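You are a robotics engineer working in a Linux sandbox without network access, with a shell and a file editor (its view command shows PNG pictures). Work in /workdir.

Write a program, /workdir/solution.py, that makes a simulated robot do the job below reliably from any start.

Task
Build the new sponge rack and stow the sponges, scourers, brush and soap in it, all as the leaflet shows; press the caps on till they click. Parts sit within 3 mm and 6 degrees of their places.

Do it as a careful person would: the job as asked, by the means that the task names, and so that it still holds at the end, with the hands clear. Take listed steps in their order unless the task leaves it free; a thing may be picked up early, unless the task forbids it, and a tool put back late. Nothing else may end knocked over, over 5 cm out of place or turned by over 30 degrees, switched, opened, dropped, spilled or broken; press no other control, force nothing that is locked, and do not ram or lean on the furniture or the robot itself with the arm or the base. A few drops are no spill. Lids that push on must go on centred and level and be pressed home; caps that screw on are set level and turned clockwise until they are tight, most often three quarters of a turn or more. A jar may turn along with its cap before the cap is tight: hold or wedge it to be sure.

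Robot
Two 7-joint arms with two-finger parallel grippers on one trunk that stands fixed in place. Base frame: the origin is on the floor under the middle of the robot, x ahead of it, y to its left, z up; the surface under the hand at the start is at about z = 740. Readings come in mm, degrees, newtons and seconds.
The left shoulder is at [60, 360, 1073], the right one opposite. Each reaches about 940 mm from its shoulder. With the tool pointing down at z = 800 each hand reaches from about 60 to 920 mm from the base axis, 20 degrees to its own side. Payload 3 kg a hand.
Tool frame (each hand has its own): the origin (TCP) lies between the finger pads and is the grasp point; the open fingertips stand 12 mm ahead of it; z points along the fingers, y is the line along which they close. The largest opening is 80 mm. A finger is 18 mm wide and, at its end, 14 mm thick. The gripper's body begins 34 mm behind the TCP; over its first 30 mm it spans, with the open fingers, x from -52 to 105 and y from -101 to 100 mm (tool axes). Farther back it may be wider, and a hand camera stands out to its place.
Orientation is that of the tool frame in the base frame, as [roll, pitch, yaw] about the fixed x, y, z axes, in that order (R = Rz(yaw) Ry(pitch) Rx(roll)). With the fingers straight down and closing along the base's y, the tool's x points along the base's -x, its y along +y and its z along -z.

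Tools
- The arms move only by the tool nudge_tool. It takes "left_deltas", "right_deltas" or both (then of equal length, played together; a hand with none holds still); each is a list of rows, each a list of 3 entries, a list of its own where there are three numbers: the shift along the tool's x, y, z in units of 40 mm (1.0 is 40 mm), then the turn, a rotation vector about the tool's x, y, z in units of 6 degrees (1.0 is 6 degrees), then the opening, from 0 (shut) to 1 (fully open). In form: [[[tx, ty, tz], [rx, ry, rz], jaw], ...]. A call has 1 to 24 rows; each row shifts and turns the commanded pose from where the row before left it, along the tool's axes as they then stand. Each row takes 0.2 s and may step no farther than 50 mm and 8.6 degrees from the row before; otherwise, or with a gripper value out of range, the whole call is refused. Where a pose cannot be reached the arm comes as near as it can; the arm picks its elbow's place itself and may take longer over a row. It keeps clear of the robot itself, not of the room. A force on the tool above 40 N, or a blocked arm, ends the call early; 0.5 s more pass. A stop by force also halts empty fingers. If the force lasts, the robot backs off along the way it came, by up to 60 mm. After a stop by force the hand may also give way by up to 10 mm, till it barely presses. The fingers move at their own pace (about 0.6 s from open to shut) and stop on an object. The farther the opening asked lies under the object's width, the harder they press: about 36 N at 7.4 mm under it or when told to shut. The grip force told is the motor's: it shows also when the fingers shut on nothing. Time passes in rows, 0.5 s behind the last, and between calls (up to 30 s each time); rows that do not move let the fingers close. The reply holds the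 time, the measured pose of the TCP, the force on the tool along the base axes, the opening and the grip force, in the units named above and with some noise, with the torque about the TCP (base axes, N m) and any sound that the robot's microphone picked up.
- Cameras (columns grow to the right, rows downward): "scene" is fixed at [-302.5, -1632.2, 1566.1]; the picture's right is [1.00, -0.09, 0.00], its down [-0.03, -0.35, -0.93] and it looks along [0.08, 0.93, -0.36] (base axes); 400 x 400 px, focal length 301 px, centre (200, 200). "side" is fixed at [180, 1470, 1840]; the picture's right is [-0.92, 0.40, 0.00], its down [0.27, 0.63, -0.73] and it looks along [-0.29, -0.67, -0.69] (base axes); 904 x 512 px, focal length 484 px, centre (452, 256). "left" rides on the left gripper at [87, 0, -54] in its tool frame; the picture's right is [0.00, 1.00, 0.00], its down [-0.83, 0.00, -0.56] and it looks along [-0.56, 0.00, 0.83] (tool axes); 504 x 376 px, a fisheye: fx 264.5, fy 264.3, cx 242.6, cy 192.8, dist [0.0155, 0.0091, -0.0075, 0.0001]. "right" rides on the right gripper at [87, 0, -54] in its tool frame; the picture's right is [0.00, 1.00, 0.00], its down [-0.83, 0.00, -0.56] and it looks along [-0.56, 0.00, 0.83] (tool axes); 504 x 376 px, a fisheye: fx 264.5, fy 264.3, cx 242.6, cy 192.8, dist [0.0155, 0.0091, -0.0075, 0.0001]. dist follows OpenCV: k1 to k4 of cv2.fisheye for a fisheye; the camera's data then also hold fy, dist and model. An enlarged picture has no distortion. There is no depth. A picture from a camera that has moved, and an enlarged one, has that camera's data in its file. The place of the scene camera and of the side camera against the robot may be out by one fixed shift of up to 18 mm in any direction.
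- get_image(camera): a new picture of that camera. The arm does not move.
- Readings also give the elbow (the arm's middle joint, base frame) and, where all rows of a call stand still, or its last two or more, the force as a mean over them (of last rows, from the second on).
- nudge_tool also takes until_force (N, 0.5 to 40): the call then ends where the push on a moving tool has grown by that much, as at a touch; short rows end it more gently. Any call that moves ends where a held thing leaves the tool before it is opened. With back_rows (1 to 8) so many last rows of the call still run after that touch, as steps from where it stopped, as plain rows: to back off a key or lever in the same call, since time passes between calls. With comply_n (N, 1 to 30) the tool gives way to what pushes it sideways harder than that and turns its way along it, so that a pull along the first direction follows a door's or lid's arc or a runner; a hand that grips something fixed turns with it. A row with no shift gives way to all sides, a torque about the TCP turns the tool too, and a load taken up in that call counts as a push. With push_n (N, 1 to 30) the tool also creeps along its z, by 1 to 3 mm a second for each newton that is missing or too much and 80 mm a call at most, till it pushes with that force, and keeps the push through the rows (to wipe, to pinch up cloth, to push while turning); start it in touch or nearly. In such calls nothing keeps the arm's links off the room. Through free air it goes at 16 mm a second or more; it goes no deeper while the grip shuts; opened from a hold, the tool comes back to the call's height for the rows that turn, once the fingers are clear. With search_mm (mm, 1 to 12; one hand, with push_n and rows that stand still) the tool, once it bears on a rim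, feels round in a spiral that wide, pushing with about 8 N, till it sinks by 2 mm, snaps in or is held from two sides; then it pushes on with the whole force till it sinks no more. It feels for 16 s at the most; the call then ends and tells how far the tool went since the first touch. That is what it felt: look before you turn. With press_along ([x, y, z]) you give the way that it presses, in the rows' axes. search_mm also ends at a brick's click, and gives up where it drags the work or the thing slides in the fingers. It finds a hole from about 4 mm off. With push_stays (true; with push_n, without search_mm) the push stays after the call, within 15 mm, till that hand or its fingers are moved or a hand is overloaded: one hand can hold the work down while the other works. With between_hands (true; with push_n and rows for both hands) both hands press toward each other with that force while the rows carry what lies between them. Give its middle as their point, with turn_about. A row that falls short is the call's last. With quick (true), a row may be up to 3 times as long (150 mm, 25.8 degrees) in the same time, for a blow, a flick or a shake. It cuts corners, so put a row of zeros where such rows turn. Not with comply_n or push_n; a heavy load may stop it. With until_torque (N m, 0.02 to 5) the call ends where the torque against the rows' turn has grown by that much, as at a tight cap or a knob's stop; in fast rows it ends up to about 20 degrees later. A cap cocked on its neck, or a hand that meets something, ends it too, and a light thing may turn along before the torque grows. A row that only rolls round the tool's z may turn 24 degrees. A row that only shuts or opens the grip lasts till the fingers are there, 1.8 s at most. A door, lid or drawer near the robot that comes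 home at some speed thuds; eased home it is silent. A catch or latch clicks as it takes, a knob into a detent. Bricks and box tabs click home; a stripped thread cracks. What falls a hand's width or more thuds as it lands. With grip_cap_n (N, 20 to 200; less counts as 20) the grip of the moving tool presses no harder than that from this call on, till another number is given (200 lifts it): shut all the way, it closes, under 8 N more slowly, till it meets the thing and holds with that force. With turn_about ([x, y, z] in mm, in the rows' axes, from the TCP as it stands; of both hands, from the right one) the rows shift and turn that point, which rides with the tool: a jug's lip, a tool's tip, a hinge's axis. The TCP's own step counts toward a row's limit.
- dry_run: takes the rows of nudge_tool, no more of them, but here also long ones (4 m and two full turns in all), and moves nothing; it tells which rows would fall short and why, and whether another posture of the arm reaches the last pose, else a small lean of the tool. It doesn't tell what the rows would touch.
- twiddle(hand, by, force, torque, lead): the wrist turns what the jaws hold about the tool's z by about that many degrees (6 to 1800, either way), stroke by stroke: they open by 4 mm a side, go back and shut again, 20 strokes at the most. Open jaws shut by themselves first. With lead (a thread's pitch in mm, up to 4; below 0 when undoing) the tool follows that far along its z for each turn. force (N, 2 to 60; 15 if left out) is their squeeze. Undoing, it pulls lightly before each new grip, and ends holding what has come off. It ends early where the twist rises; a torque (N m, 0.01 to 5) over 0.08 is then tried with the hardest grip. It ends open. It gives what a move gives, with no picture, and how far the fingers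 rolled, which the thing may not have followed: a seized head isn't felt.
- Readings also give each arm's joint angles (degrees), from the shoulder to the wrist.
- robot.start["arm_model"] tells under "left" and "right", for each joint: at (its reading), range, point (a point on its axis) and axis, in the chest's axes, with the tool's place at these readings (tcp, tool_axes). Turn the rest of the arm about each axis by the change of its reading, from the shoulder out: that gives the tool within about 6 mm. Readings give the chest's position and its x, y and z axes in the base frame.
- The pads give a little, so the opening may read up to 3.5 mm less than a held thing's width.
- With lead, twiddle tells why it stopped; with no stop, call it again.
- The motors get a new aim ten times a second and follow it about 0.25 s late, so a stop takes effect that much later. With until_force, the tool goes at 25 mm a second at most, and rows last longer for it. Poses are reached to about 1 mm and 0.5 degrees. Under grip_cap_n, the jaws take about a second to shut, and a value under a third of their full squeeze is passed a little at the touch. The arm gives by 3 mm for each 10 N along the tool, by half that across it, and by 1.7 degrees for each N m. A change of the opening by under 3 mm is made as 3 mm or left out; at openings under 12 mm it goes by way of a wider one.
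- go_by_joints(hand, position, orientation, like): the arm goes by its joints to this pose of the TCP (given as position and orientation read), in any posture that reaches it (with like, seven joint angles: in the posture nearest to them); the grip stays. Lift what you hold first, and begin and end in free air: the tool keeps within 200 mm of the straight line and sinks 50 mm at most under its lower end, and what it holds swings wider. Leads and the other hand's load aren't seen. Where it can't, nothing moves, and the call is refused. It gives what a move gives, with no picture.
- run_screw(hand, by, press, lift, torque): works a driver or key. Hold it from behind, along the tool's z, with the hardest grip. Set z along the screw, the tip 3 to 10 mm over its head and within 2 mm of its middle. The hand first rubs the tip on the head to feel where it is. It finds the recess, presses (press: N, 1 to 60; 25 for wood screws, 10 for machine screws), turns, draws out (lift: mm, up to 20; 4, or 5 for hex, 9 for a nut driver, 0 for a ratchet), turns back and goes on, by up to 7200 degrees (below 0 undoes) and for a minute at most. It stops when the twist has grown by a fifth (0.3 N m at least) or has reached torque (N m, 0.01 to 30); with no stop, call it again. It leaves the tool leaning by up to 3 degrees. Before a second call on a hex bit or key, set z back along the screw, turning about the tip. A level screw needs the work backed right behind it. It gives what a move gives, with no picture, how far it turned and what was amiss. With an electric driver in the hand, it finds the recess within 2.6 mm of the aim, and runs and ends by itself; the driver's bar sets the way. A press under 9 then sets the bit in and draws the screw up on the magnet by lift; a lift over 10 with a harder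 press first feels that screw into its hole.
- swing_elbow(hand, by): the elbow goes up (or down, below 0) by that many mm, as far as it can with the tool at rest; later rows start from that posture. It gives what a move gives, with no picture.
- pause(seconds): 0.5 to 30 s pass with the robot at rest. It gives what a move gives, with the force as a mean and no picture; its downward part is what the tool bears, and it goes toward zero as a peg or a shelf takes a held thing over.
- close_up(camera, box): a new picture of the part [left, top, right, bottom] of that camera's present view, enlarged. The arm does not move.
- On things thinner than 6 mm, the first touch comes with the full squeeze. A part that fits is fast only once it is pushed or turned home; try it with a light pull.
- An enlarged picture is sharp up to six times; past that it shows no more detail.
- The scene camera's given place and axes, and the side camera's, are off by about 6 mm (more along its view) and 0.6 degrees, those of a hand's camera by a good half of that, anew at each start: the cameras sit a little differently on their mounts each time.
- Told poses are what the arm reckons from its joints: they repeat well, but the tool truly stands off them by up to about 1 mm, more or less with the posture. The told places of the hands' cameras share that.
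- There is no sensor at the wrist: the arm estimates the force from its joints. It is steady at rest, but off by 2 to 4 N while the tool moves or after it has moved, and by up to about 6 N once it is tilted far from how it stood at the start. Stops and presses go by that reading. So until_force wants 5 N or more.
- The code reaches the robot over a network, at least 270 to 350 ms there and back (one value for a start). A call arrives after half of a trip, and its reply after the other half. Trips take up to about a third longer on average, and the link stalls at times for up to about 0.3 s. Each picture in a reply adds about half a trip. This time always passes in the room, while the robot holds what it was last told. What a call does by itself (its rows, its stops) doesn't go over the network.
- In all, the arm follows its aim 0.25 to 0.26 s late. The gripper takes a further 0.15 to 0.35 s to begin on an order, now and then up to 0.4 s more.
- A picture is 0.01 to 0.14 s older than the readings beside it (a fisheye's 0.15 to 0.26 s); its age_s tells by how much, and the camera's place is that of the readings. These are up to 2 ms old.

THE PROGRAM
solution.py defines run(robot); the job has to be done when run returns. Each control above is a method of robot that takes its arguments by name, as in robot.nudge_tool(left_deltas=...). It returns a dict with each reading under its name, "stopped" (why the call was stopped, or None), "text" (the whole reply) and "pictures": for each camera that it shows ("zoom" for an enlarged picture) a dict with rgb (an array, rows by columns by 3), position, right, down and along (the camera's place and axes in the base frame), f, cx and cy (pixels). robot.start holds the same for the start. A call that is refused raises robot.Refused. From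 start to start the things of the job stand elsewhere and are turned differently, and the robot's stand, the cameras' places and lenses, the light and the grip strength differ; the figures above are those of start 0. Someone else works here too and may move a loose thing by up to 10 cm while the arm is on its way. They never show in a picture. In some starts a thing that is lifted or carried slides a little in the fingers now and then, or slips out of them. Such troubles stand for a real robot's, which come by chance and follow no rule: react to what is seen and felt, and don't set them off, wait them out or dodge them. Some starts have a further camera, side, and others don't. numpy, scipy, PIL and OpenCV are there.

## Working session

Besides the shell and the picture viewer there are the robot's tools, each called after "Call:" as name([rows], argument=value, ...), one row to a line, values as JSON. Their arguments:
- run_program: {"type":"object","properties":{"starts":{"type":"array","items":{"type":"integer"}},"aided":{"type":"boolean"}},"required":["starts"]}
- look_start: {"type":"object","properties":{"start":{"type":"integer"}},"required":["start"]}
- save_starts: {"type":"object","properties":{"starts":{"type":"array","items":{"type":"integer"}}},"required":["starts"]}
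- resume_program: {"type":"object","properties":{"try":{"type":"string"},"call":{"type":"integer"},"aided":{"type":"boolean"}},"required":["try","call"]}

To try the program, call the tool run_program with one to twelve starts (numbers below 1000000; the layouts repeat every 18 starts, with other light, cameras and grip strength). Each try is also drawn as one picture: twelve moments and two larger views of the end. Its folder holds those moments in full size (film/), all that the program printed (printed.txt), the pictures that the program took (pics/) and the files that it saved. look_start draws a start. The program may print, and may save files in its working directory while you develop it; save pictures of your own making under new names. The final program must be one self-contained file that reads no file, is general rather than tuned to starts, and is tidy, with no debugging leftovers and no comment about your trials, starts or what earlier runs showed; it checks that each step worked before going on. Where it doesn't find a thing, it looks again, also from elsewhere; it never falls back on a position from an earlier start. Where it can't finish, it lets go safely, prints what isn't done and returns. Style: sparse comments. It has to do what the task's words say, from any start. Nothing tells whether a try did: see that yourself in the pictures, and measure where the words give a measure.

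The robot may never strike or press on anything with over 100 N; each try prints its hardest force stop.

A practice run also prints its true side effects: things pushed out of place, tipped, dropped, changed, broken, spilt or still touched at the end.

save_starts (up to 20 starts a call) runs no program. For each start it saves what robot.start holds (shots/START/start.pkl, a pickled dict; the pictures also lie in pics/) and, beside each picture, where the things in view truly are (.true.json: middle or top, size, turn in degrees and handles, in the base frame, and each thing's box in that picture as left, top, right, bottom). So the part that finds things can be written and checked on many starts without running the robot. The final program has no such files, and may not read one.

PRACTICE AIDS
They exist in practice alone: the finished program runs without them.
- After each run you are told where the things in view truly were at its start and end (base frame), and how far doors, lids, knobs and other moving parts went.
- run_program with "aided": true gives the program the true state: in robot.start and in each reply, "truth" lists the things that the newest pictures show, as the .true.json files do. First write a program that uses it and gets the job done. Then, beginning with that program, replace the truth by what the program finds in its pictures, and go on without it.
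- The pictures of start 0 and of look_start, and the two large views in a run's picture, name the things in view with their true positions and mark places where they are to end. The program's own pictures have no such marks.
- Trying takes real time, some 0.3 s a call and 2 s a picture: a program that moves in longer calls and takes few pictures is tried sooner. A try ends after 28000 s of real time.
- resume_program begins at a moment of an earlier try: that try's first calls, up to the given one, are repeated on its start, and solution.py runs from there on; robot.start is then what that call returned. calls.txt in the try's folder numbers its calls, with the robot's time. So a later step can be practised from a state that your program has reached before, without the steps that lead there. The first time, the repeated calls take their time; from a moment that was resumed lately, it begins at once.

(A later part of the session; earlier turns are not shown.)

```bash
cd /workdir && cat src/e_scene.py
```

```text
# ---------------------------------------------------------------- what lies where

GRAZE = 1.5     # the fingers may come that much nearer to the table and the mats than to other things


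@dataclass(eq=False)
class Thing:
    kind: Kind
    pose: np.ndarray = None
    placed: bool = False
    attempts: list = field(default_factory=list)    # the ways in which a hand has reached for it

    @property
    def centre(self):
        return apply(self.pose, self.kind.middle)

    def holds(self, point):
        local = apply(inverse(self.pose), point)
        return (local > self.kind.low - [0, 0, 12]).all() and (local < self.kind.high).all()

    def outline(self, margin=0.0):
        kind = self.kind
        return apply(self.pose, kind.hull + margin * unit(kind.hull - kind.middle))


class Scene:
    """Knows where the things are, and moves the hands' cameras to find out."""

    def __init__(self, robot):
        self.left, self.right = self.arms = Arm(robot, 'left'), Arm(robot, 'right')
        self.base, self.leaflet = Thing(BASE), Thing(LEAFLET)
        self.stock = [Thing(kind) for kind in STOCK]
        self.mats, self.fixed = [], []
        self.active = self.left

    def known(self, *but):
        return [t for t in (self.base, self.leaflet, *self.stock) if t.pose is not None and t not in but]

    def loose(self):
        return [t for t in self.stock if t.pose is not None and not t.placed]

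    def space(self, *but, floor=TABLE - GRAZE):
        return Space([apply(t.pose, t.kind.cloud) for t in self.known(*but)] + self.fixed, floor)

    def travel(self, arm, goal, space=None, load=None):
        """An empty hand stays above all loose things, wherever they may be by now."""
        space = space or self.space(floor=TALLEST)
        route = space.route(arm, arm.aim, arm.joints, goal, arm.width, load)
        if not route and not load:
            self.rearrange(arm, goal)
            route = space.route(arm, arm.aim, arm.joints, goal, arm.width)
        if not route:
            raise Trouble(f'no clear way for the {arm.side} arm')
        arm.go(*route[0])

    def rearrange(self, arm, goal):
        """Takes the empty hand high above everything, and by its joints to above the goal."""
        route = self.space(floor=TALLEST).route(arm, arm.aim, None, arm.aloft(arm.aim), arm.width)
        if route and arm.follow(route[0]) and arm.pose[2, 3] > HIGH - 20:
            high = arm.aloft(goal)
            arm.rejoin(high if arm.posture(high) is not None else tool_down(high[:3, 3]))

    def unwind(self, arm):
        """The elbow wanders as the arm works, and is brought back when it has gone far."""
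        usual = arm.posture(arm.aim)
        if usual is not None and abs(usual - arm.joints).max() > 50:
            self.rearrange(arm, arm.aim)

    def park(self, arm):
        goal = tool_down((340, arm.sign * 600, HIGH), arm.sign * 40)
        if gap(arm.aim, goal)[0] > 10:
            self.unwind(arm)
            self.travel(arm, goal)

    def other(self, arm):
        return self.left if arm is self.right else self.right

    def use(self, arm):
        """One arm works at a time, the other waits at its side."""
        self.park(self.other(arm))
        self.active = arm
        self.unwind(arm)

    def viewpoint(self, arm, points, before=(), but=(), distance=None, steepness=62, facing=None):
        """Takes the camera to where it sees the points well, from another side than the views before."""
        self.use(arm)
        space, others = self.space(floor=TALLEST), self.space(*but).points
        centre = (points.min(0) + points.max(0)) / 2
        size = norm(points - centre).max()
        distance = distance or 150 + 1.25 * size
        probes = points[np.linspace(0, len(points) - 1, 24).astype(int)]
        others = others[(norm(others - centre) < distance) & (others[:, 2] > max(points[:, 2].min(), MAT) + 2)]
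        options = []
        for yaw, lean, above, further in itertools.product(range(-180, 180, 30), (0, -12, -24, 15), (8, 20), (1, 1.2, 1.4, 1.7)):
            tool = tool_down((0, 0, 0), yaw, lean)
            sight = (tool @ CAMERA @ turn(X, above))[:3, 2]
            tool[:3, 3] = centre - sight * distance * further - (tool @ CAMERA)[:3, 3]
            local = apply(inverse(tool @ CAMERA), probes)
            down = np.degrees(np.arctan2(local[:, 1], local[:, 2]))
            far, twisted = gap(arm.aim, tool)
            cost = far / 25 + twisted / 8 + abs(90 - angle(sight, -Z) - steepness) + 50 * (further - 1)
            cost += 100 * np.mean((down < -37) | (down > 17)) + (0 if facing is None else abs(wrap(yaw - facing)))
            cost += sum(2.5 * max(0, 38 - angle(sight, centre - view.eye)) for view in before) + 10 * arm.crowding(tool)
            options.append((cost + 150 * covered(probes, apply(tool, CAMERA[:3, 3]), others), tool))
        for _, tool in sorted(options, key=lambda option: option[0]):
            if space.room(tool, arm.width) > 14 and arm.posture(tool) is not None:
                route = space.route(arm, arm.aim, arm.joints, tool, arm.width)
                if route:
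                    arm.go(*route[0])
                    return
        raise Trouble(f'the {arm.side} camera finds no place to look from')

    def nearest(self, point):
        """The arm that is handier for the point, the working one if it will do."""
        return min(self.arms, key=lambda arm: norm(point - arm.shoulder) - 150 * (arm is self.active))

    def overview(self, x, y, steepness=90, facing=None, arm=None, sharp=True):
        square = box((-200, 0, 200), (-200, 0, 200), (0,)) + [x, y, MAT]
        arm = arm or self.nearest(square.mean(0))
        self.viewpoint(arm, square, (), self.known(), 460, steepness, facing)
        return arm.look(square, 50, sharp=sharp)

    def survey(self, aside=0):
        """Wide views of the whole worktop, from above and aslant."""
        views = []
        for arm, ys in (self.right, (-330, -150, 30)), (self.left, (690, 510, 330, 150)):
            for y in ys:
                views.append(self.overview(490 + aside, y, 90, aside, arm))
            for y in ys[-1] + arm.sign * np.array([40, 260]):
                views.append(self.overview(660 - aside, y, 58, aside, arm))
        return views

    def calibrate(self, arm, sights, spread, reach):
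        """Finds how the camera sits on the hand. The first six numbers move it about the pads."""
        start, pads = arm.mount.copy(), shift(*inverse(CAMERA)[:3, 3])

        def change(v):
            return about(pads, varied(np.eye(4), v[:6]))

        def as_seen(view, pose):
            return lambda v: about(view.told, inverse(change(v))) @ pose(v)

        v, share = adjust([(shape, view, as_seen(view, pose), slack) for shape, view, pose, slack in sights],
                          spread, reach, 0.4, 10)
        arm.mount[:] = change(v) @ start
        return v, share

    def calibrate_near(self, arm):
        """By the hand's own pads; against another background if they do not stand out."""
        found = []
        for x, y in (520, 400), (420, 250), (600, 150):
            self.viewpoint(arm, box((-50, 50), (-50, 50), (0,)) + [x, arm.sign * y, MAT], distance=460, steepness=90, facing=0)
            sights, arm.mount[:] = [], np.eye(4)
            for opening in 24, OPEN:
                arm.grip(opening)
                shape = pads_shape(arm.width)
                view = arm.look(apply(arm.pose, shape.points), 18, hide_fingers=False)
                sights.append((shape, view, lambda v, tool=view.told @ inverse(CAMERA): tool, 0.08))
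            for guess in box((0, -6, 6), (0, -7, 7), (0, -9, 9)):
                arm.mount[:] = shift(*guess)
                share = self.calibrate(arm, sights, [4, 4, 6, 0.3, 0.3, 0.3], 6.0)[1]
                found.append((share - 0.002 * norm(guess), arm.mount.copy()))
            share, arm.mount[:] = max(found, key=lambda option: option[0])
            if share > 0.55:
                return

    def calibrate_far(self, arm):
        base, views = self.base.pose, []
        for x, half, distance in (0, 150, None), (0, 150, None), (-105, 45, 200), (105, 45, 200):
            points = apply(base, box((x - half, x + half), (-55, 55), (7, 27)))
            self.viewpoint(arm, points, views, [self.base], distance)
            views.append(arm.look(points, 15))
        sights = [(BASE.shape, view, lambda v: varied(base, v[6:]), 0.7) for view in views]
        v, _ = self.calibrate(arm, sights, [0, 0, 0, 0.6, 0.6, 0.2, 6, 6, 1, 0, 0, 1.5], 6.0)
        self.base.pose = varied(base, v[6:])

    def take_stock(self):
        for thing in self.known():
            thing.pose = None
        for arm in self.arms:
            self.calibrate_near(arm)
        views = self.survey()
        for thing in self.base, self.leaflet:
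            region = WORKTOP if thing is self.base else self.base.centre[:2] + [[60, -150], [260, 150]]
            lies = [flat(0, 0, TABLE, yaw) for yaw in range(-123, -56, 3)]
            found = self.candidates(thing, views, region, lies)
            if not found:
                views += self.survey(-60)
                found = self.candidates(thing, views, region, lies)
            if not found:
                raise Trouble(f'the {thing.kind.name} is not to be found')
            thing.pose = found[0]
        for arm in self.right, self.left:
            self.calibrate_far(arm)
        for thing in self.stock:
            self.find(thing, views)
        for thing in self.stock:
            if thing.pose is None:
                self.search(thing)
        self.sort_baskets()
        self.map_ground(views)

    def sort_baskets(self):
        """Of the two baskets, the brush basket is the one with three dividers."""
        lower, upper = (next(t for t in self.stock if t.kind is kind) for kind in (SPONGE_BASKET, BRUSH_BASKET))
        dividers = BRUSH_BASKET.shape.only(slice(-4, None))
        views = {t: self.locate(t) for t in (lower, upper)}
        shares = [fit(dividers, t.pose, views[t], t.pose, [0.3] * 3 + [0.1] * 3, 1.5, 0.5, 0.3)[1] for t in views]
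        if shares[0] > shares[1]:
            lower.pose, upper.pose = upper.pose, lower.pose

    def map_ground(self, views):
        """Finds the mats, which are bluer than the table, and the collars that the posts stand in."""
        cells = grid(WORKTOP, MAT)
        total, count = np.zeros((2, *cells.shape[:2]))
        for arm in self.arms:
            plans = []
            for view in (v.without(t.outline(3) for t in self.known()) for v in views if v.mount is arm.mount):
                pixels = view.project(cells)
                r, _, b = np.float32(sample(cv2.blur(view.rgb, (3, 3)), pixels)).transpose(2, 0, 1)
                warmth = contrast(r, b)
                plans.append(np.where(view.shows(pixels) & (abs(warmth) < 0.25), warmth, np.nan))
            between_both = np.nanpercentile(plans, (12, 70)).mean()
            total += np.nansum(np.array(plans) < between_both, 0)
            count += np.isfinite(plans).sum(0)
        patches, _ = ndimage.label(ndimage.binary_opening(total > 0.5 * count, iterations=2))
        standing = np.array([t.centre[:2] for t in self.stock if t.outline()[:, 2].min() > MAT - 3])
        floor = np.union1d(patches[[2, -3]], patches[:, [2, -3]])
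        for k in np.setdiff1d(np.flatnonzero(np.bincount(patches.ravel())[1:] > 1500) + 1, floor):
            middle, sides, yaw = cv2.minAreaRect(np.float32(cells[patches == k][:, :2]))
            pose, half = flat(*middle, MAT, yaw), np.array(sides) / 2
            if (abs(apply(inverse(pose), np.pad(standing, ((0, 0), (0, 1))))[:, :2]) < half).all(1).any():
                self.mats.append((pose, half))
                self.fixed.append(apply(pose, box(*(np.linspace(-h, h, int(h / 2.5)) for h in half + 4), (-GRAZE,))))
        for thing in self.stock:
            if thing.kind in POSTS and tilt(thing.pose) < 20:
                self.fixed.append(apply(thing.pose, ring(12.5, 12, 24)))

    def candidates(self, thing, views, region, lies, bare=()):
        """Poses that the views speak for, best first. Other things are left out of the views, but for the bare ones."""
        kind = thing.kind
        hidden = self.known(thing, *bare)
        views = [view.without(t.outline(4) for t in hidden) for view in views]
        loose = [8, 8, 1, 0, 0, 3] if kind in (BASE, LEAFLET) else [8, 8, 5] + [kind.turn_for(12)] * 3
        found = []
        for guess, score in scan(kind.sketch, lies, views, region, 7):
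            near = [view.cropped(apply(guess, kind.hull), 30) for view in views]
            pose, share = fit(kind.shape, guess, near, shift(*apply(guess, kind.middle)), loose, 9, max(kind.rough, 0.9), 1.0)
            found.append((share * np.sqrt(score), share, pose))
        poses, taken = [], [t.centre for t in self.known(thing)]
        for _, share, pose in sorted(found, key=lambda option: -option[0]):
            centre = apply(pose, kind.middle)
            apart = all(norm(centre - other) > 10 for other in taken) and not any(t.holds(centre) for t in hidden)
            if apart and share > 0.45 * kind.good:
                poses.append(pose)
                taken.append(centre)
        return poses

    def find(self, thing, views, region=WORKTOP, anywhere=False):
        """Tries the likeliest places in the views from close by. Gives the close views of the one that holds."""
        kind = thing.kind
        bare = [t for t in self.known(thing) if t.kind in (BASE, PAN, SPONGE_BASKET, BRUSH_BASKET)] if anywhere else []
        levels = [TABLE + 7] + [t.pose[2, 3] + 3 for t in bare if t.placed and t.kind.airy]
        fallen = [True] if anywhere and kind in POSTS else [False, True] if kind.rolls or (anywhere and kind.falls) else [False]
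        for ways in [fallen] if kind in (CAP, SOAP) else [[way] for way in fallen]:
            lies = [lie for level in levels for way in ways for lie in kind.lies(level, way)]
            for pose in self.candidates(thing, views, region, lies, bare)[:3]:
                thing.pose = pose
                with suppress(Trouble):
                    close = self.measure(thing)
                    if close:
                        return close
        thing.pose = None

    def search(self, thing):
        """Looks for a thing round where it last was, then all over the worktop, then from elsewhere."""
        last = None if thing.pose is None else thing.centre
        thing.pose, thing.placed = None, False
        for aside in None, 0, -60, 60:
            if aside is not None:
                views, region = self.survey(aside), WORKTOP
            elif last is not None:
                views, region = [self.overview(*last[:2], steepness) for steepness in (90, 60)], last[:2] + [[-170], [170]]
            else:
                continue
            close = self.find(thing, views, region) or self.find(thing, views, region, anywhere=True)
            if close:
                return close
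        raise Trouble(f'the {thing.kind.name} is not to be found')

    def glance(self, *places):
        """Makes sure that the loose things round these places have not been moved."""
        doubtful = []
        near = [t for t in self.loose() if min(norm((t.centre - place)[:2]) for place in places) < 200 + t.kind.size]
        while near:
            centres = np.array([t.centre for t in near if norm(t.centre - near[0].centre) < 340])
            view = self.overview(*(centres.min(0) + centres.max(0))[:2] / 2, sharp=False)
            for thing in [t for t in near if t is near[0] or view.shows(view.project(t.outline())).all()]:
                near.remove(thing)
                kind, seen = thing.kind, self.unblocked(thing, [view.cropped(thing.outline(), 20)])
                if fit(kind.shape, thing.pose, seen, shift(*thing.centre), [2, 2, 1, 0, 0, 1], 4, 1.5, 1.0)[1] < 0.6 * kind.good:
                    doubtful.append(thing)
        for thing in doubtful:
            self.locate(thing)

    def unblocked(self, thing, views):
        """The views without what solid things in front of this one cover."""
        solid = [t for t in self.known(thing, self.base, self.leaflet) if not t.kind.airy and norm(t.centre - thing.centre) < 250]
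        return [view.without(t.outline(1) for t in solid if t.centre[2] > thing.centre[2] + 2
                             or norm(t.centre - view.eye) < norm(thing.centre - view.eye) - thing.kind.size) for view in views]

    def refine(self, thing, views, reach=7.0, doubt=False):
        """The thing's pose as the views show it, and how well it fits."""
        kind, views = thing.kind, self.unblocked(thing, views)
        shape = kind.shape.only(slice(-1)) if thing.placed and kind in POSTS else kind.shape    # a basket may hide the shoulder

        def best(guesses, near, leaning):
            spread = [near] * 3 + [kind.turn_for(near) * leaning] * 2 + [kind.turn_for(near)]
            return max((fit(shape, guess, views, shift(*apply(guess, kind.middle)), spread, near, kind.rough)
                        for guess in guesses), key=lambda found: found[1])

        def hops(pose):
            return [pose] + [pose @ shift(*way) for way in ring(1.8, 0, 4)[:4] if kind in (PAN, SPONGE_BASKET, BRUSH_BASKET)]

        def levelled(pose):
            change = turn(unit(np.cross(Z, pose[:3, 2])), 90 * round(tilt(pose) / 90) - tilt(pose))
            return about(shift(*apply(pose, kind.middle)), change) @ pose

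        near = min(4 * kind.rough, reach)
        doubts = [about(shift(*thing.centre), change) @ thing.pose for change in kind.doubts(thing.pose) if doubt]
        pose, _ = best([thing.pose] + doubts, reach, True)
        pose, share = best([thing.pose] + hops(pose), near, True)
        askew = gap(pose, levelled(pose))[1] / (5 if kind is CAP else np.degrees(kind.rough / kind.size))
        if askew < 16:
            level = best([levelled(thing.pose)] + hops(levelled(pose)), near, False)
            if level[1] > (0.7 if askew < 2 else 0.9 if askew < 8 else 1) * share:
                return level
        return pose, share

    def inspect(self, thing, arm=None):
        """Two close views of the thing, from different sides."""
        arm = arm or self.nearest(thing.centre)
        points, views = thing.outline(), []
        for _ in range(2):
            try:
                self.viewpoint(arm, points, views, [thing])
            except Trouble:
                arm = self.other(arm)
                self.viewpoint(arm, points, views, [thing])
            views.append(arm.look(points, 12))
        return views

    def measure(self, thing, arm=None):
        """Fixes the thing's pose from close by. Gives the views, or None if it is not there."""
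        for _ in range(3):
            views, before = self.inspect(thing, arm), thing.centre
            pose, share = self.refine(thing, views, doubt=not thing.placed)
            if share < thing.kind.good * (0.8 if thing.placed else 1):
                return None
            if thing.kind in POSTS and not thing.placed and min(prominence(thing.kind.shape, pose, view) for view in views) < 0.19:
                return None
            thing.pose = pose
            if norm(thing.centre - before) < 12:
                return views

    def locate(self, thing, arm=None):
        return (thing.pose is not None and self.measure(thing, arm)) or self.search(thing)


def covered(probes, eye, cloud):
    """The share of the probes that the cloud hides from the eye."""
    rays, reach = unit(probes - eye), norm(probes - eye)
    along = (cloud - eye) @ rays.T
    aside = ((cloud - eye) ** 2).sum(1)[:, None] - along ** 2
    return np.mean(np.minimum(((aside < 9) & (along < reach - 6)).sum(0), 3)) / 3
```

```bash
cd /workdir && cat src/f_job.py
```

```text
# ---------------------------------------------------------------- planning

LIFT, HOVER = 45.0, 35.0
NEAR = 135.0    # a thing within this distance of a grip may be in the hand's way
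LEEWAYS = 1.5, 1.5, 1.7, 2.0, 2.4, 3.0, 7.5     # how far off a thing may sit, by the times it has been set down


@dataclass(eq=False)
class Slot:
    """A place in the rack: by a point on the part that bears it, or between two such parts."""
    kind: Kind
    parents: list
    x: float
    height: float           # of its underside above the base's
    depth: float = 0.0      # how far it slides into or onto its parents
    thing: Thing = None
    tries: int = 0
    placings: int = 0
    done: bool = False
    true: bool = False      # it sits within the job's limits
    allowance: np.ndarray = field(default_factory=lambda: np.eye(4))

    @property
    def goal(self):
        if not self.parents:
            return self.thing.pose
        first = self.parents[0]
        points = [apply(p.thing.pose, (0, 0, 0 if p.kind.period else p.kind.high[2])) for p in self.parents]
        yaw = heading(first.goal[:3, 0])
        if len(points) > 1 or first.kind.period:
            yaw += wrap(heading(points[1] - points[0] if len(points) > 1 else first.thing.pose[:3, 0]) - yaw, 180)
        halfway = (first.goal + first.thing.pose)[:3, 3] / 2    # between where the parent belongs and where it is
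        x, y, _ = np.mean(points, 0) if self.depth else halfway
        return flat(x, y, halfway[2] - first.height + self.height, yaw) @ shift(self.x)


def leaflet_steps(base):
    """The leaflet's steps in order; x runs to the right as seen from the rack's teal front."""
    base = Slot(BASE, [], 0, 0, thing=base)
    pan = Slot(PAN, [base], 0, 7)
    short = [Slot(SHORT_POST, [base], x, 7, 20) for x in (-PITCH, PITCH)]
    lower = Slot(SPONGE_BASKET, short, 0, 31, 32)
    sponges = [Slot(kind, [lower], x, height) for kind, x, height in
               ((YELLOW, -58, 34), (RED, 58, 34), (GREEN, -58, 62), (BLUE, 58, 58))]
    tall = [Slot(TALL_POST, [post], 0, 61, 18) for post in short]
    upper = Slot(BRUSH_BASKET, tall, 0, 129, 24)
    caps = [Slot(CAP, [post], 0, 159, 10) for post in tall]
    rest = [Slot(kind, [upper], x, 132) for kind, x in ((SCOURER, 87), (SCOURER, 29), (BRUSH, -29), (SOAP, -87))]
    return [[pan], short, [lower], sponges[:2], sponges[2:], tall, [upper], caps, rest]


@dataclass
class Way:
    """Which hand takes a thing, how, and where it is put down."""
    arm: Arm
    grip: np.ndarray
    width: float
    opening: float              # of the fingers as they come
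    parting: float = OPEN       # and as they go
    goal: np.ndarray = None
    depth: float = 0.0
    final: bool = False


def alike(kind, pose):
    """All poses in which the thing sits as it does in this one."""
    return [pose @ turn(Z, yaw) for yaw in range(0, 360, kind.period or 15)]


def miss(kind, pose, goal):
    """How a thing misses its goal: sideways, by its highest corner, and in degrees."""
    turned = min(gap(pose, same)[1] for same in alike(kind, goal)) if kind.period else angle(pose[:3, 2], goal[:3, 2])
    high = abs(apply(pose, kind.hull) - apply(goal, kind.hull))[:, 2].max()
    return (apply(pose, kind.middle) - apply(goal, kind.middle)) * [1, 1, 0], high, turned


def backed(tool, distance):
    """The tool drawn back as nearly upward as it can without its fingers moving sideways."""
    return shift(*distance * unit(Z - tool[:3, 1] * tool[2, 1])) @ tool


def overhead(tool):
    """The tool straight above, clear of any loose thing."""
    return raised(tool, max(0, 5 - Space(floor=TALLEST).clearance(tool, np.append(finger_boxes(OPEN), HAND, 0))))


def grips(kind, pose):
    """Ways to take the thing where it lies, as (cost, tool in its frame, width)."""
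    lying = 35 < tilt(pose) < 145
    across = heading(np.cross(pose[2, :3], Z)) + 90 if 1 < tilt(pose) < 179 else 0
    backs = (0, 3, 5.5) if kind.rolls and lying else (0, 2.5, 4) if kind.soft else (0, 2.5, 5.5, 9) if kind is CAP else (0,)
    found = []
    for rank, (point, way, width) in enumerate(kind.holds):
        yaws = (way, way + 180) if way is not None else across + np.arange(0, 360, 180 if lying else 15)
        leans = range(-180, 180, 15) if kind.rolls else range(-45, 46, 15) if way is None else (0, -10, 10, -20, 20)
        for yaw, lean, back in itertools.product(yaws, leans, backs):
            cost = 4 * rank + 0.6 * abs(lean) + back + back ** 2 / 2 + 2 * kind.soft * max(0, abs(point[0]) - 20)
            found.append((cost, tool_down(point, yaw, lean), back, width))
    if kind is CAP and lying:
        for yaw, flip, back in itertools.product(range(0, 360, 15), (90, -90), (3, 6.5, 10, 12)):
            found.append((76 + 2 * back, flat(*kind.middle, across + yaw) @ turn(X, flip), back, kind.high[2]))
    for cost, grip, back, width in found:
        tool = pose @ grip @ shift(z=-3)
        slant = angle(tool[:3, 2], -Z)
        if slant < 50 and abs(tool[2, 1]) < 0.5:
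            corner = 9 * (abs(tool[2, 0]) - tool[2, 2] - 1)    # how much deeper a slanted fingertip reaches
            tool = raised(tool, back + corner) if lying else tool @ shift(z=-back)
            yield cost + 0.4 * slant + 60 * abs(tool[2, 1]), inverse(pose) @ tool, width


def remembered(method):
    """Keeps a method's answers for a pose and whatever else it is given."""
    def recall(self, pose, *rest):
        key = method, pose.round(1).tobytes(), *rest
        if key not in self.memory:
            self.memory[key] = method(self, pose, *rest)
        return self.memory[key]
    return recall


class Planner:
    """Finds a hand, a grip and a route for a thing; daring adds to all clearances."""

    def __init__(self, scene, thing, favourite, space=None, daring=0.0):
        self.scene, self.thing, self.kind = scene, thing, thing.kind
        self.favourite, self.daring = favourite, daring
        self.space = space or scene.space(thing)
        self.itself = Space([thing.kind.cloud], floor=-np.inf)
        self.memory = {}

    @remembered
    def room(self, tool, opening):
        """The clearance of the tool at a thing and on its way there; the hand's counts less than the fingers'."""
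        least = self.space.FAR
        for pose in tool, backed(tool, 12), backed(tool, 30):
            if least > -self.daring:
                least = min(least, self.space.clearance(pose, finger_boxes(opening)), self.space.clearance(pose, HAND) - 3)
        return least + self.daring

    @remembered
    def posture(self, tool, arm):
        joints = arm.posture(tool)
        return joints if joints is not None and self.space.spares(arm, joints) else None

    def passes(self, pose, grip, opening):
        """Whether fingers that far open come and go without catching on the thing itself."""
        return all(self.itself.clearance(inverse(pose) @ backed(pose @ grip, distance), finger_boxes(opening)) > 0.5
                   for distance in (0, 12, 24))

    @remembered
    def opening(self, grip, width, pose):
        """The best opening to come with, as (what its tightness costs, opening), or None."""
        pose = np.reshape(pose, (4, 4))
        if self.itself.clearance(grip, HAND) > 1:
            rooms = [(min(self.room(pose @ grip, width + spare), spare / 2), spare) for spare in (8, 13, 4, 20, 28)]
            for room, spare in sorted(rooms, key=lambda option: -round(min(option[0], 10), 1)):
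                if room > 0.5 and self.passes(pose, grip, width + 0.75 * spare):
                    return 5 * max(0, 6 - room), min(width + spare, OPEN)

    def picks(self, pose, limit=lambda: np.inf):
        """Ways to take the thing from that pose, with their costs, as long as these stay under the limit."""
        options = []
        for (cost, grip, width), arm in itertools.product(grips(self.kind, pose), self.scene.arms):
            tool = pose @ grip
            way = tool[:3, 3] - arm.shoulder
            cost += abs(wrap(heading(tool[:3, 1]) - 90 - heading(way))) / 10 + max(0, norm(way[:2]) - 650) / 10 + 3 * arm.crowding(tool)
            cost += sum(8 + 14 * (gap(tool, old)[1] < 20) for other, old in self.thing.attempts if other is arm)
            failures = sum(norm((tool - old)[:3, 3]) < 8 and abs(tool[:3, 1] @ old[:3, 1]) > 0.94
                           and angle(tool[:3, 2], old[:3, 2]) < 25 for _, old in self.thing.attempts)
            if failures < 2 or self.daring > 0:
                options.append((cost + 25 * failures + 30 * (arm is not self.favourite), arm, grip, width))
        for cost, arm, grip, width in sorted(options, key=lambda option: option[0]):
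            opening = cost < limit() and self.opening(grip, width, tuple(pose.flat))
            if opening and cost + opening[0] < limit() and all(self.posture(tool, arm) is not None for tool in (pose @ grip, overhead(pose @ grip))):
                yield cost + opening[0], Way(arm, grip, width, opening[1])

    def can_pick(self):
        return any(self.picks(self.thing.pose))

    def way(self, goals, depth=0.0, pose=None):
        """The best way to one of the goals, from where the thing is or from that pose."""
        pose = self.thing.pose if pose is None else pose
        least, best = np.inf, None
        for cost, way in self.picks(pose, lambda: least - 3):
            way.depth = depth
            for extra, goal, parting in sorted(self.endings(way, pose, goals), key=lambda ending: ending[0]):
                if cost + extra < least - 3 and self.carries(way, pose @ way.grip, goal @ way.grip):
                    least, best, way.goal, way.parting = cost + extra, way, goal, parting
        return best

    def endings(self, way, pose, goals):
        """The goals at which the fingers can let go, as (cost, goal, opening)."""
        parting = next((way.width + spare for spare in (6, 14, 30) if self.passes(goals[0], way.grip, way.width + 0.8 * spare)), None)
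        for goal in goals if parting else ():
            room = self.room(goal @ way.grip, parting)
            if room > 0.3:
                yield gap(pose, goal)[1] / 10 + 6 * max(0, 4 - room), goal, parting

    def carries(self, way, start, end, joints=None):
        arm, lifted, above = way.arm, raised(start, LIFT), raised(end, way.depth + HOVER)
        if self.posture(end, arm) is None:
            return False
        joints = self.space.trace(arm, self.posture(start, arm) if joints is None else joints, between(start, lifted, 30))
        route = joints is not None and self.space.route(arm, lifted, joints, above, way.width, (self.kind, way.grip))
        return bool(route) and self.space.trace(arm, route[1], between(above, end, 30)) is not None

    def spots(self, near, shun=()):
        """Roomy places on the mats, handy ones first."""
        reach = norm(self.kind.hull[:, :2]).max() + 4
        grids = [apply(pose, box(*(np.arange(-h, h, 10) for h in half - reach - 15), (0,)).reshape(-1, 3)) for pose, half in self.scene.mats]
        spots, points = np.vstack([np.zeros((0, 3)), *grids]), self.space.points
        room = cKDTree(points[points[:, 2] > MAT + 2, :2]).query(spots[:, :2])[0] - reach
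        chosen = []
        for k in np.argsort(norm(spots - near) / 5 - np.minimum(room, 90)):
            apart = all(norm((spots[k] - other)[:2]) > NEAR + self.kind.size + 5 for other in shun)
            if room[k] > 8 and apart and all(norm(spots[k] - other) > 60 for other in chosen):
                chosen.append(spots[k])
        return chosen[:6]

    def rests(self, spots):
        """Ways to put the thing down at the spots, upright if possible; an upturned one is tipped to fall on its side."""
        kind, poses = self.kind, []
        for degrees in (110, 120) if tilt(self.thing.pose) > 135 else (0, 90) if kind.rolls else (0,):
            yaws = range(0, 360 if degrees else kind.period or 1, 45)
            poses += [flat(*spot, yaw) @ kind.tipped(degrees) for spot in spots for yaw in yaws]
        return filter(None, (self.way(alike(kind, pose)) for pose in poses))

    def aside(self, *shun):
        """A way to a place on a mat that is away from these points."""
        return next(self.rests(self.spots(self.thing.centre, shun)), None)

    def lanes(self):
        """Short, clear ways over the worktop for the thing, as (a frame at its rear end that points ahead, its last pose)."""
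        pose, hull = self.thing.pose, self.thing.outline()
        ground = cv2.convexHull(np.float32(np.vstack([*self.scene.fixed, self.scene.base.outline()])[:, :2]))
        lying = self.kind.rolls and 35 < tilt(pose) < 145
        yaws = heading(pose[:3, 2 if lying else 0]) + np.arange(0, 360, 180 if lying else 90 if self.kind.period else 30)
        for distance, yaw in itertools.product((40, 60, 80), yaws):
            lane = flat(*self.thing.centre[:2], hull[:, 2].min(), yaw)
            low, high = (bound(apply(inverse(lane), hull), 0) for bound in (np.min, np.max))
            goal = shift(*distance * lane[:3, 0]) @ pose
            if (self.space.clearance(lane, np.column_stack([low * [0, 1, 0] + 6 * Z, high + distance * X])[None]) > -1
                    and cv2.pointPolygonTest(ground, goal[:2, 3].tolist(), False) > 0):
                yield lane @ shift(low[0]), goal

    def shove(self, goals, depth):
        """A way to slide a low thing with the shut fingertips, to where it can be taken better."""
        pose, stuck = self.thing.pose, not self.can_pick()
        for lane, goal in self.lanes() if np.ptp(self.thing.outline()[:, 2]) < 45 else ():
            if not (any(self.picks(goal)) if stuck else self.way(goals, depth, goal)):
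                continue
            for (back, yaw), height, arm in itertools.product(((13, 0), (13, 180), (18, 90), (18, -90)), (17, 25), self.scene.arms):
                grip = inverse(pose) @ lane @ tool_down((-back, 0, height), yaw)
                path = between(pose @ grip, goal @ grip, 10) + [pose @ grip, overhead(pose @ grip)]
                if all(self.room(tool, 0) > 1.5 and self.posture(tool, arm) is not None for tool in path):
                    return Way(arm, grip, 0, 0, goal=goal)

    def detour(self, goals, depth):
        """A way to a place on a mat from where the thing can be taken better."""
        pose = self.thing.pose
        for way in self.rests(self.spots((pose + goals[0])[:3, 3] / 2)) if self.can_pick() else ():
            if tilt(pose) > 135 or self.way(goals, depth, way.goal):
                return way
```

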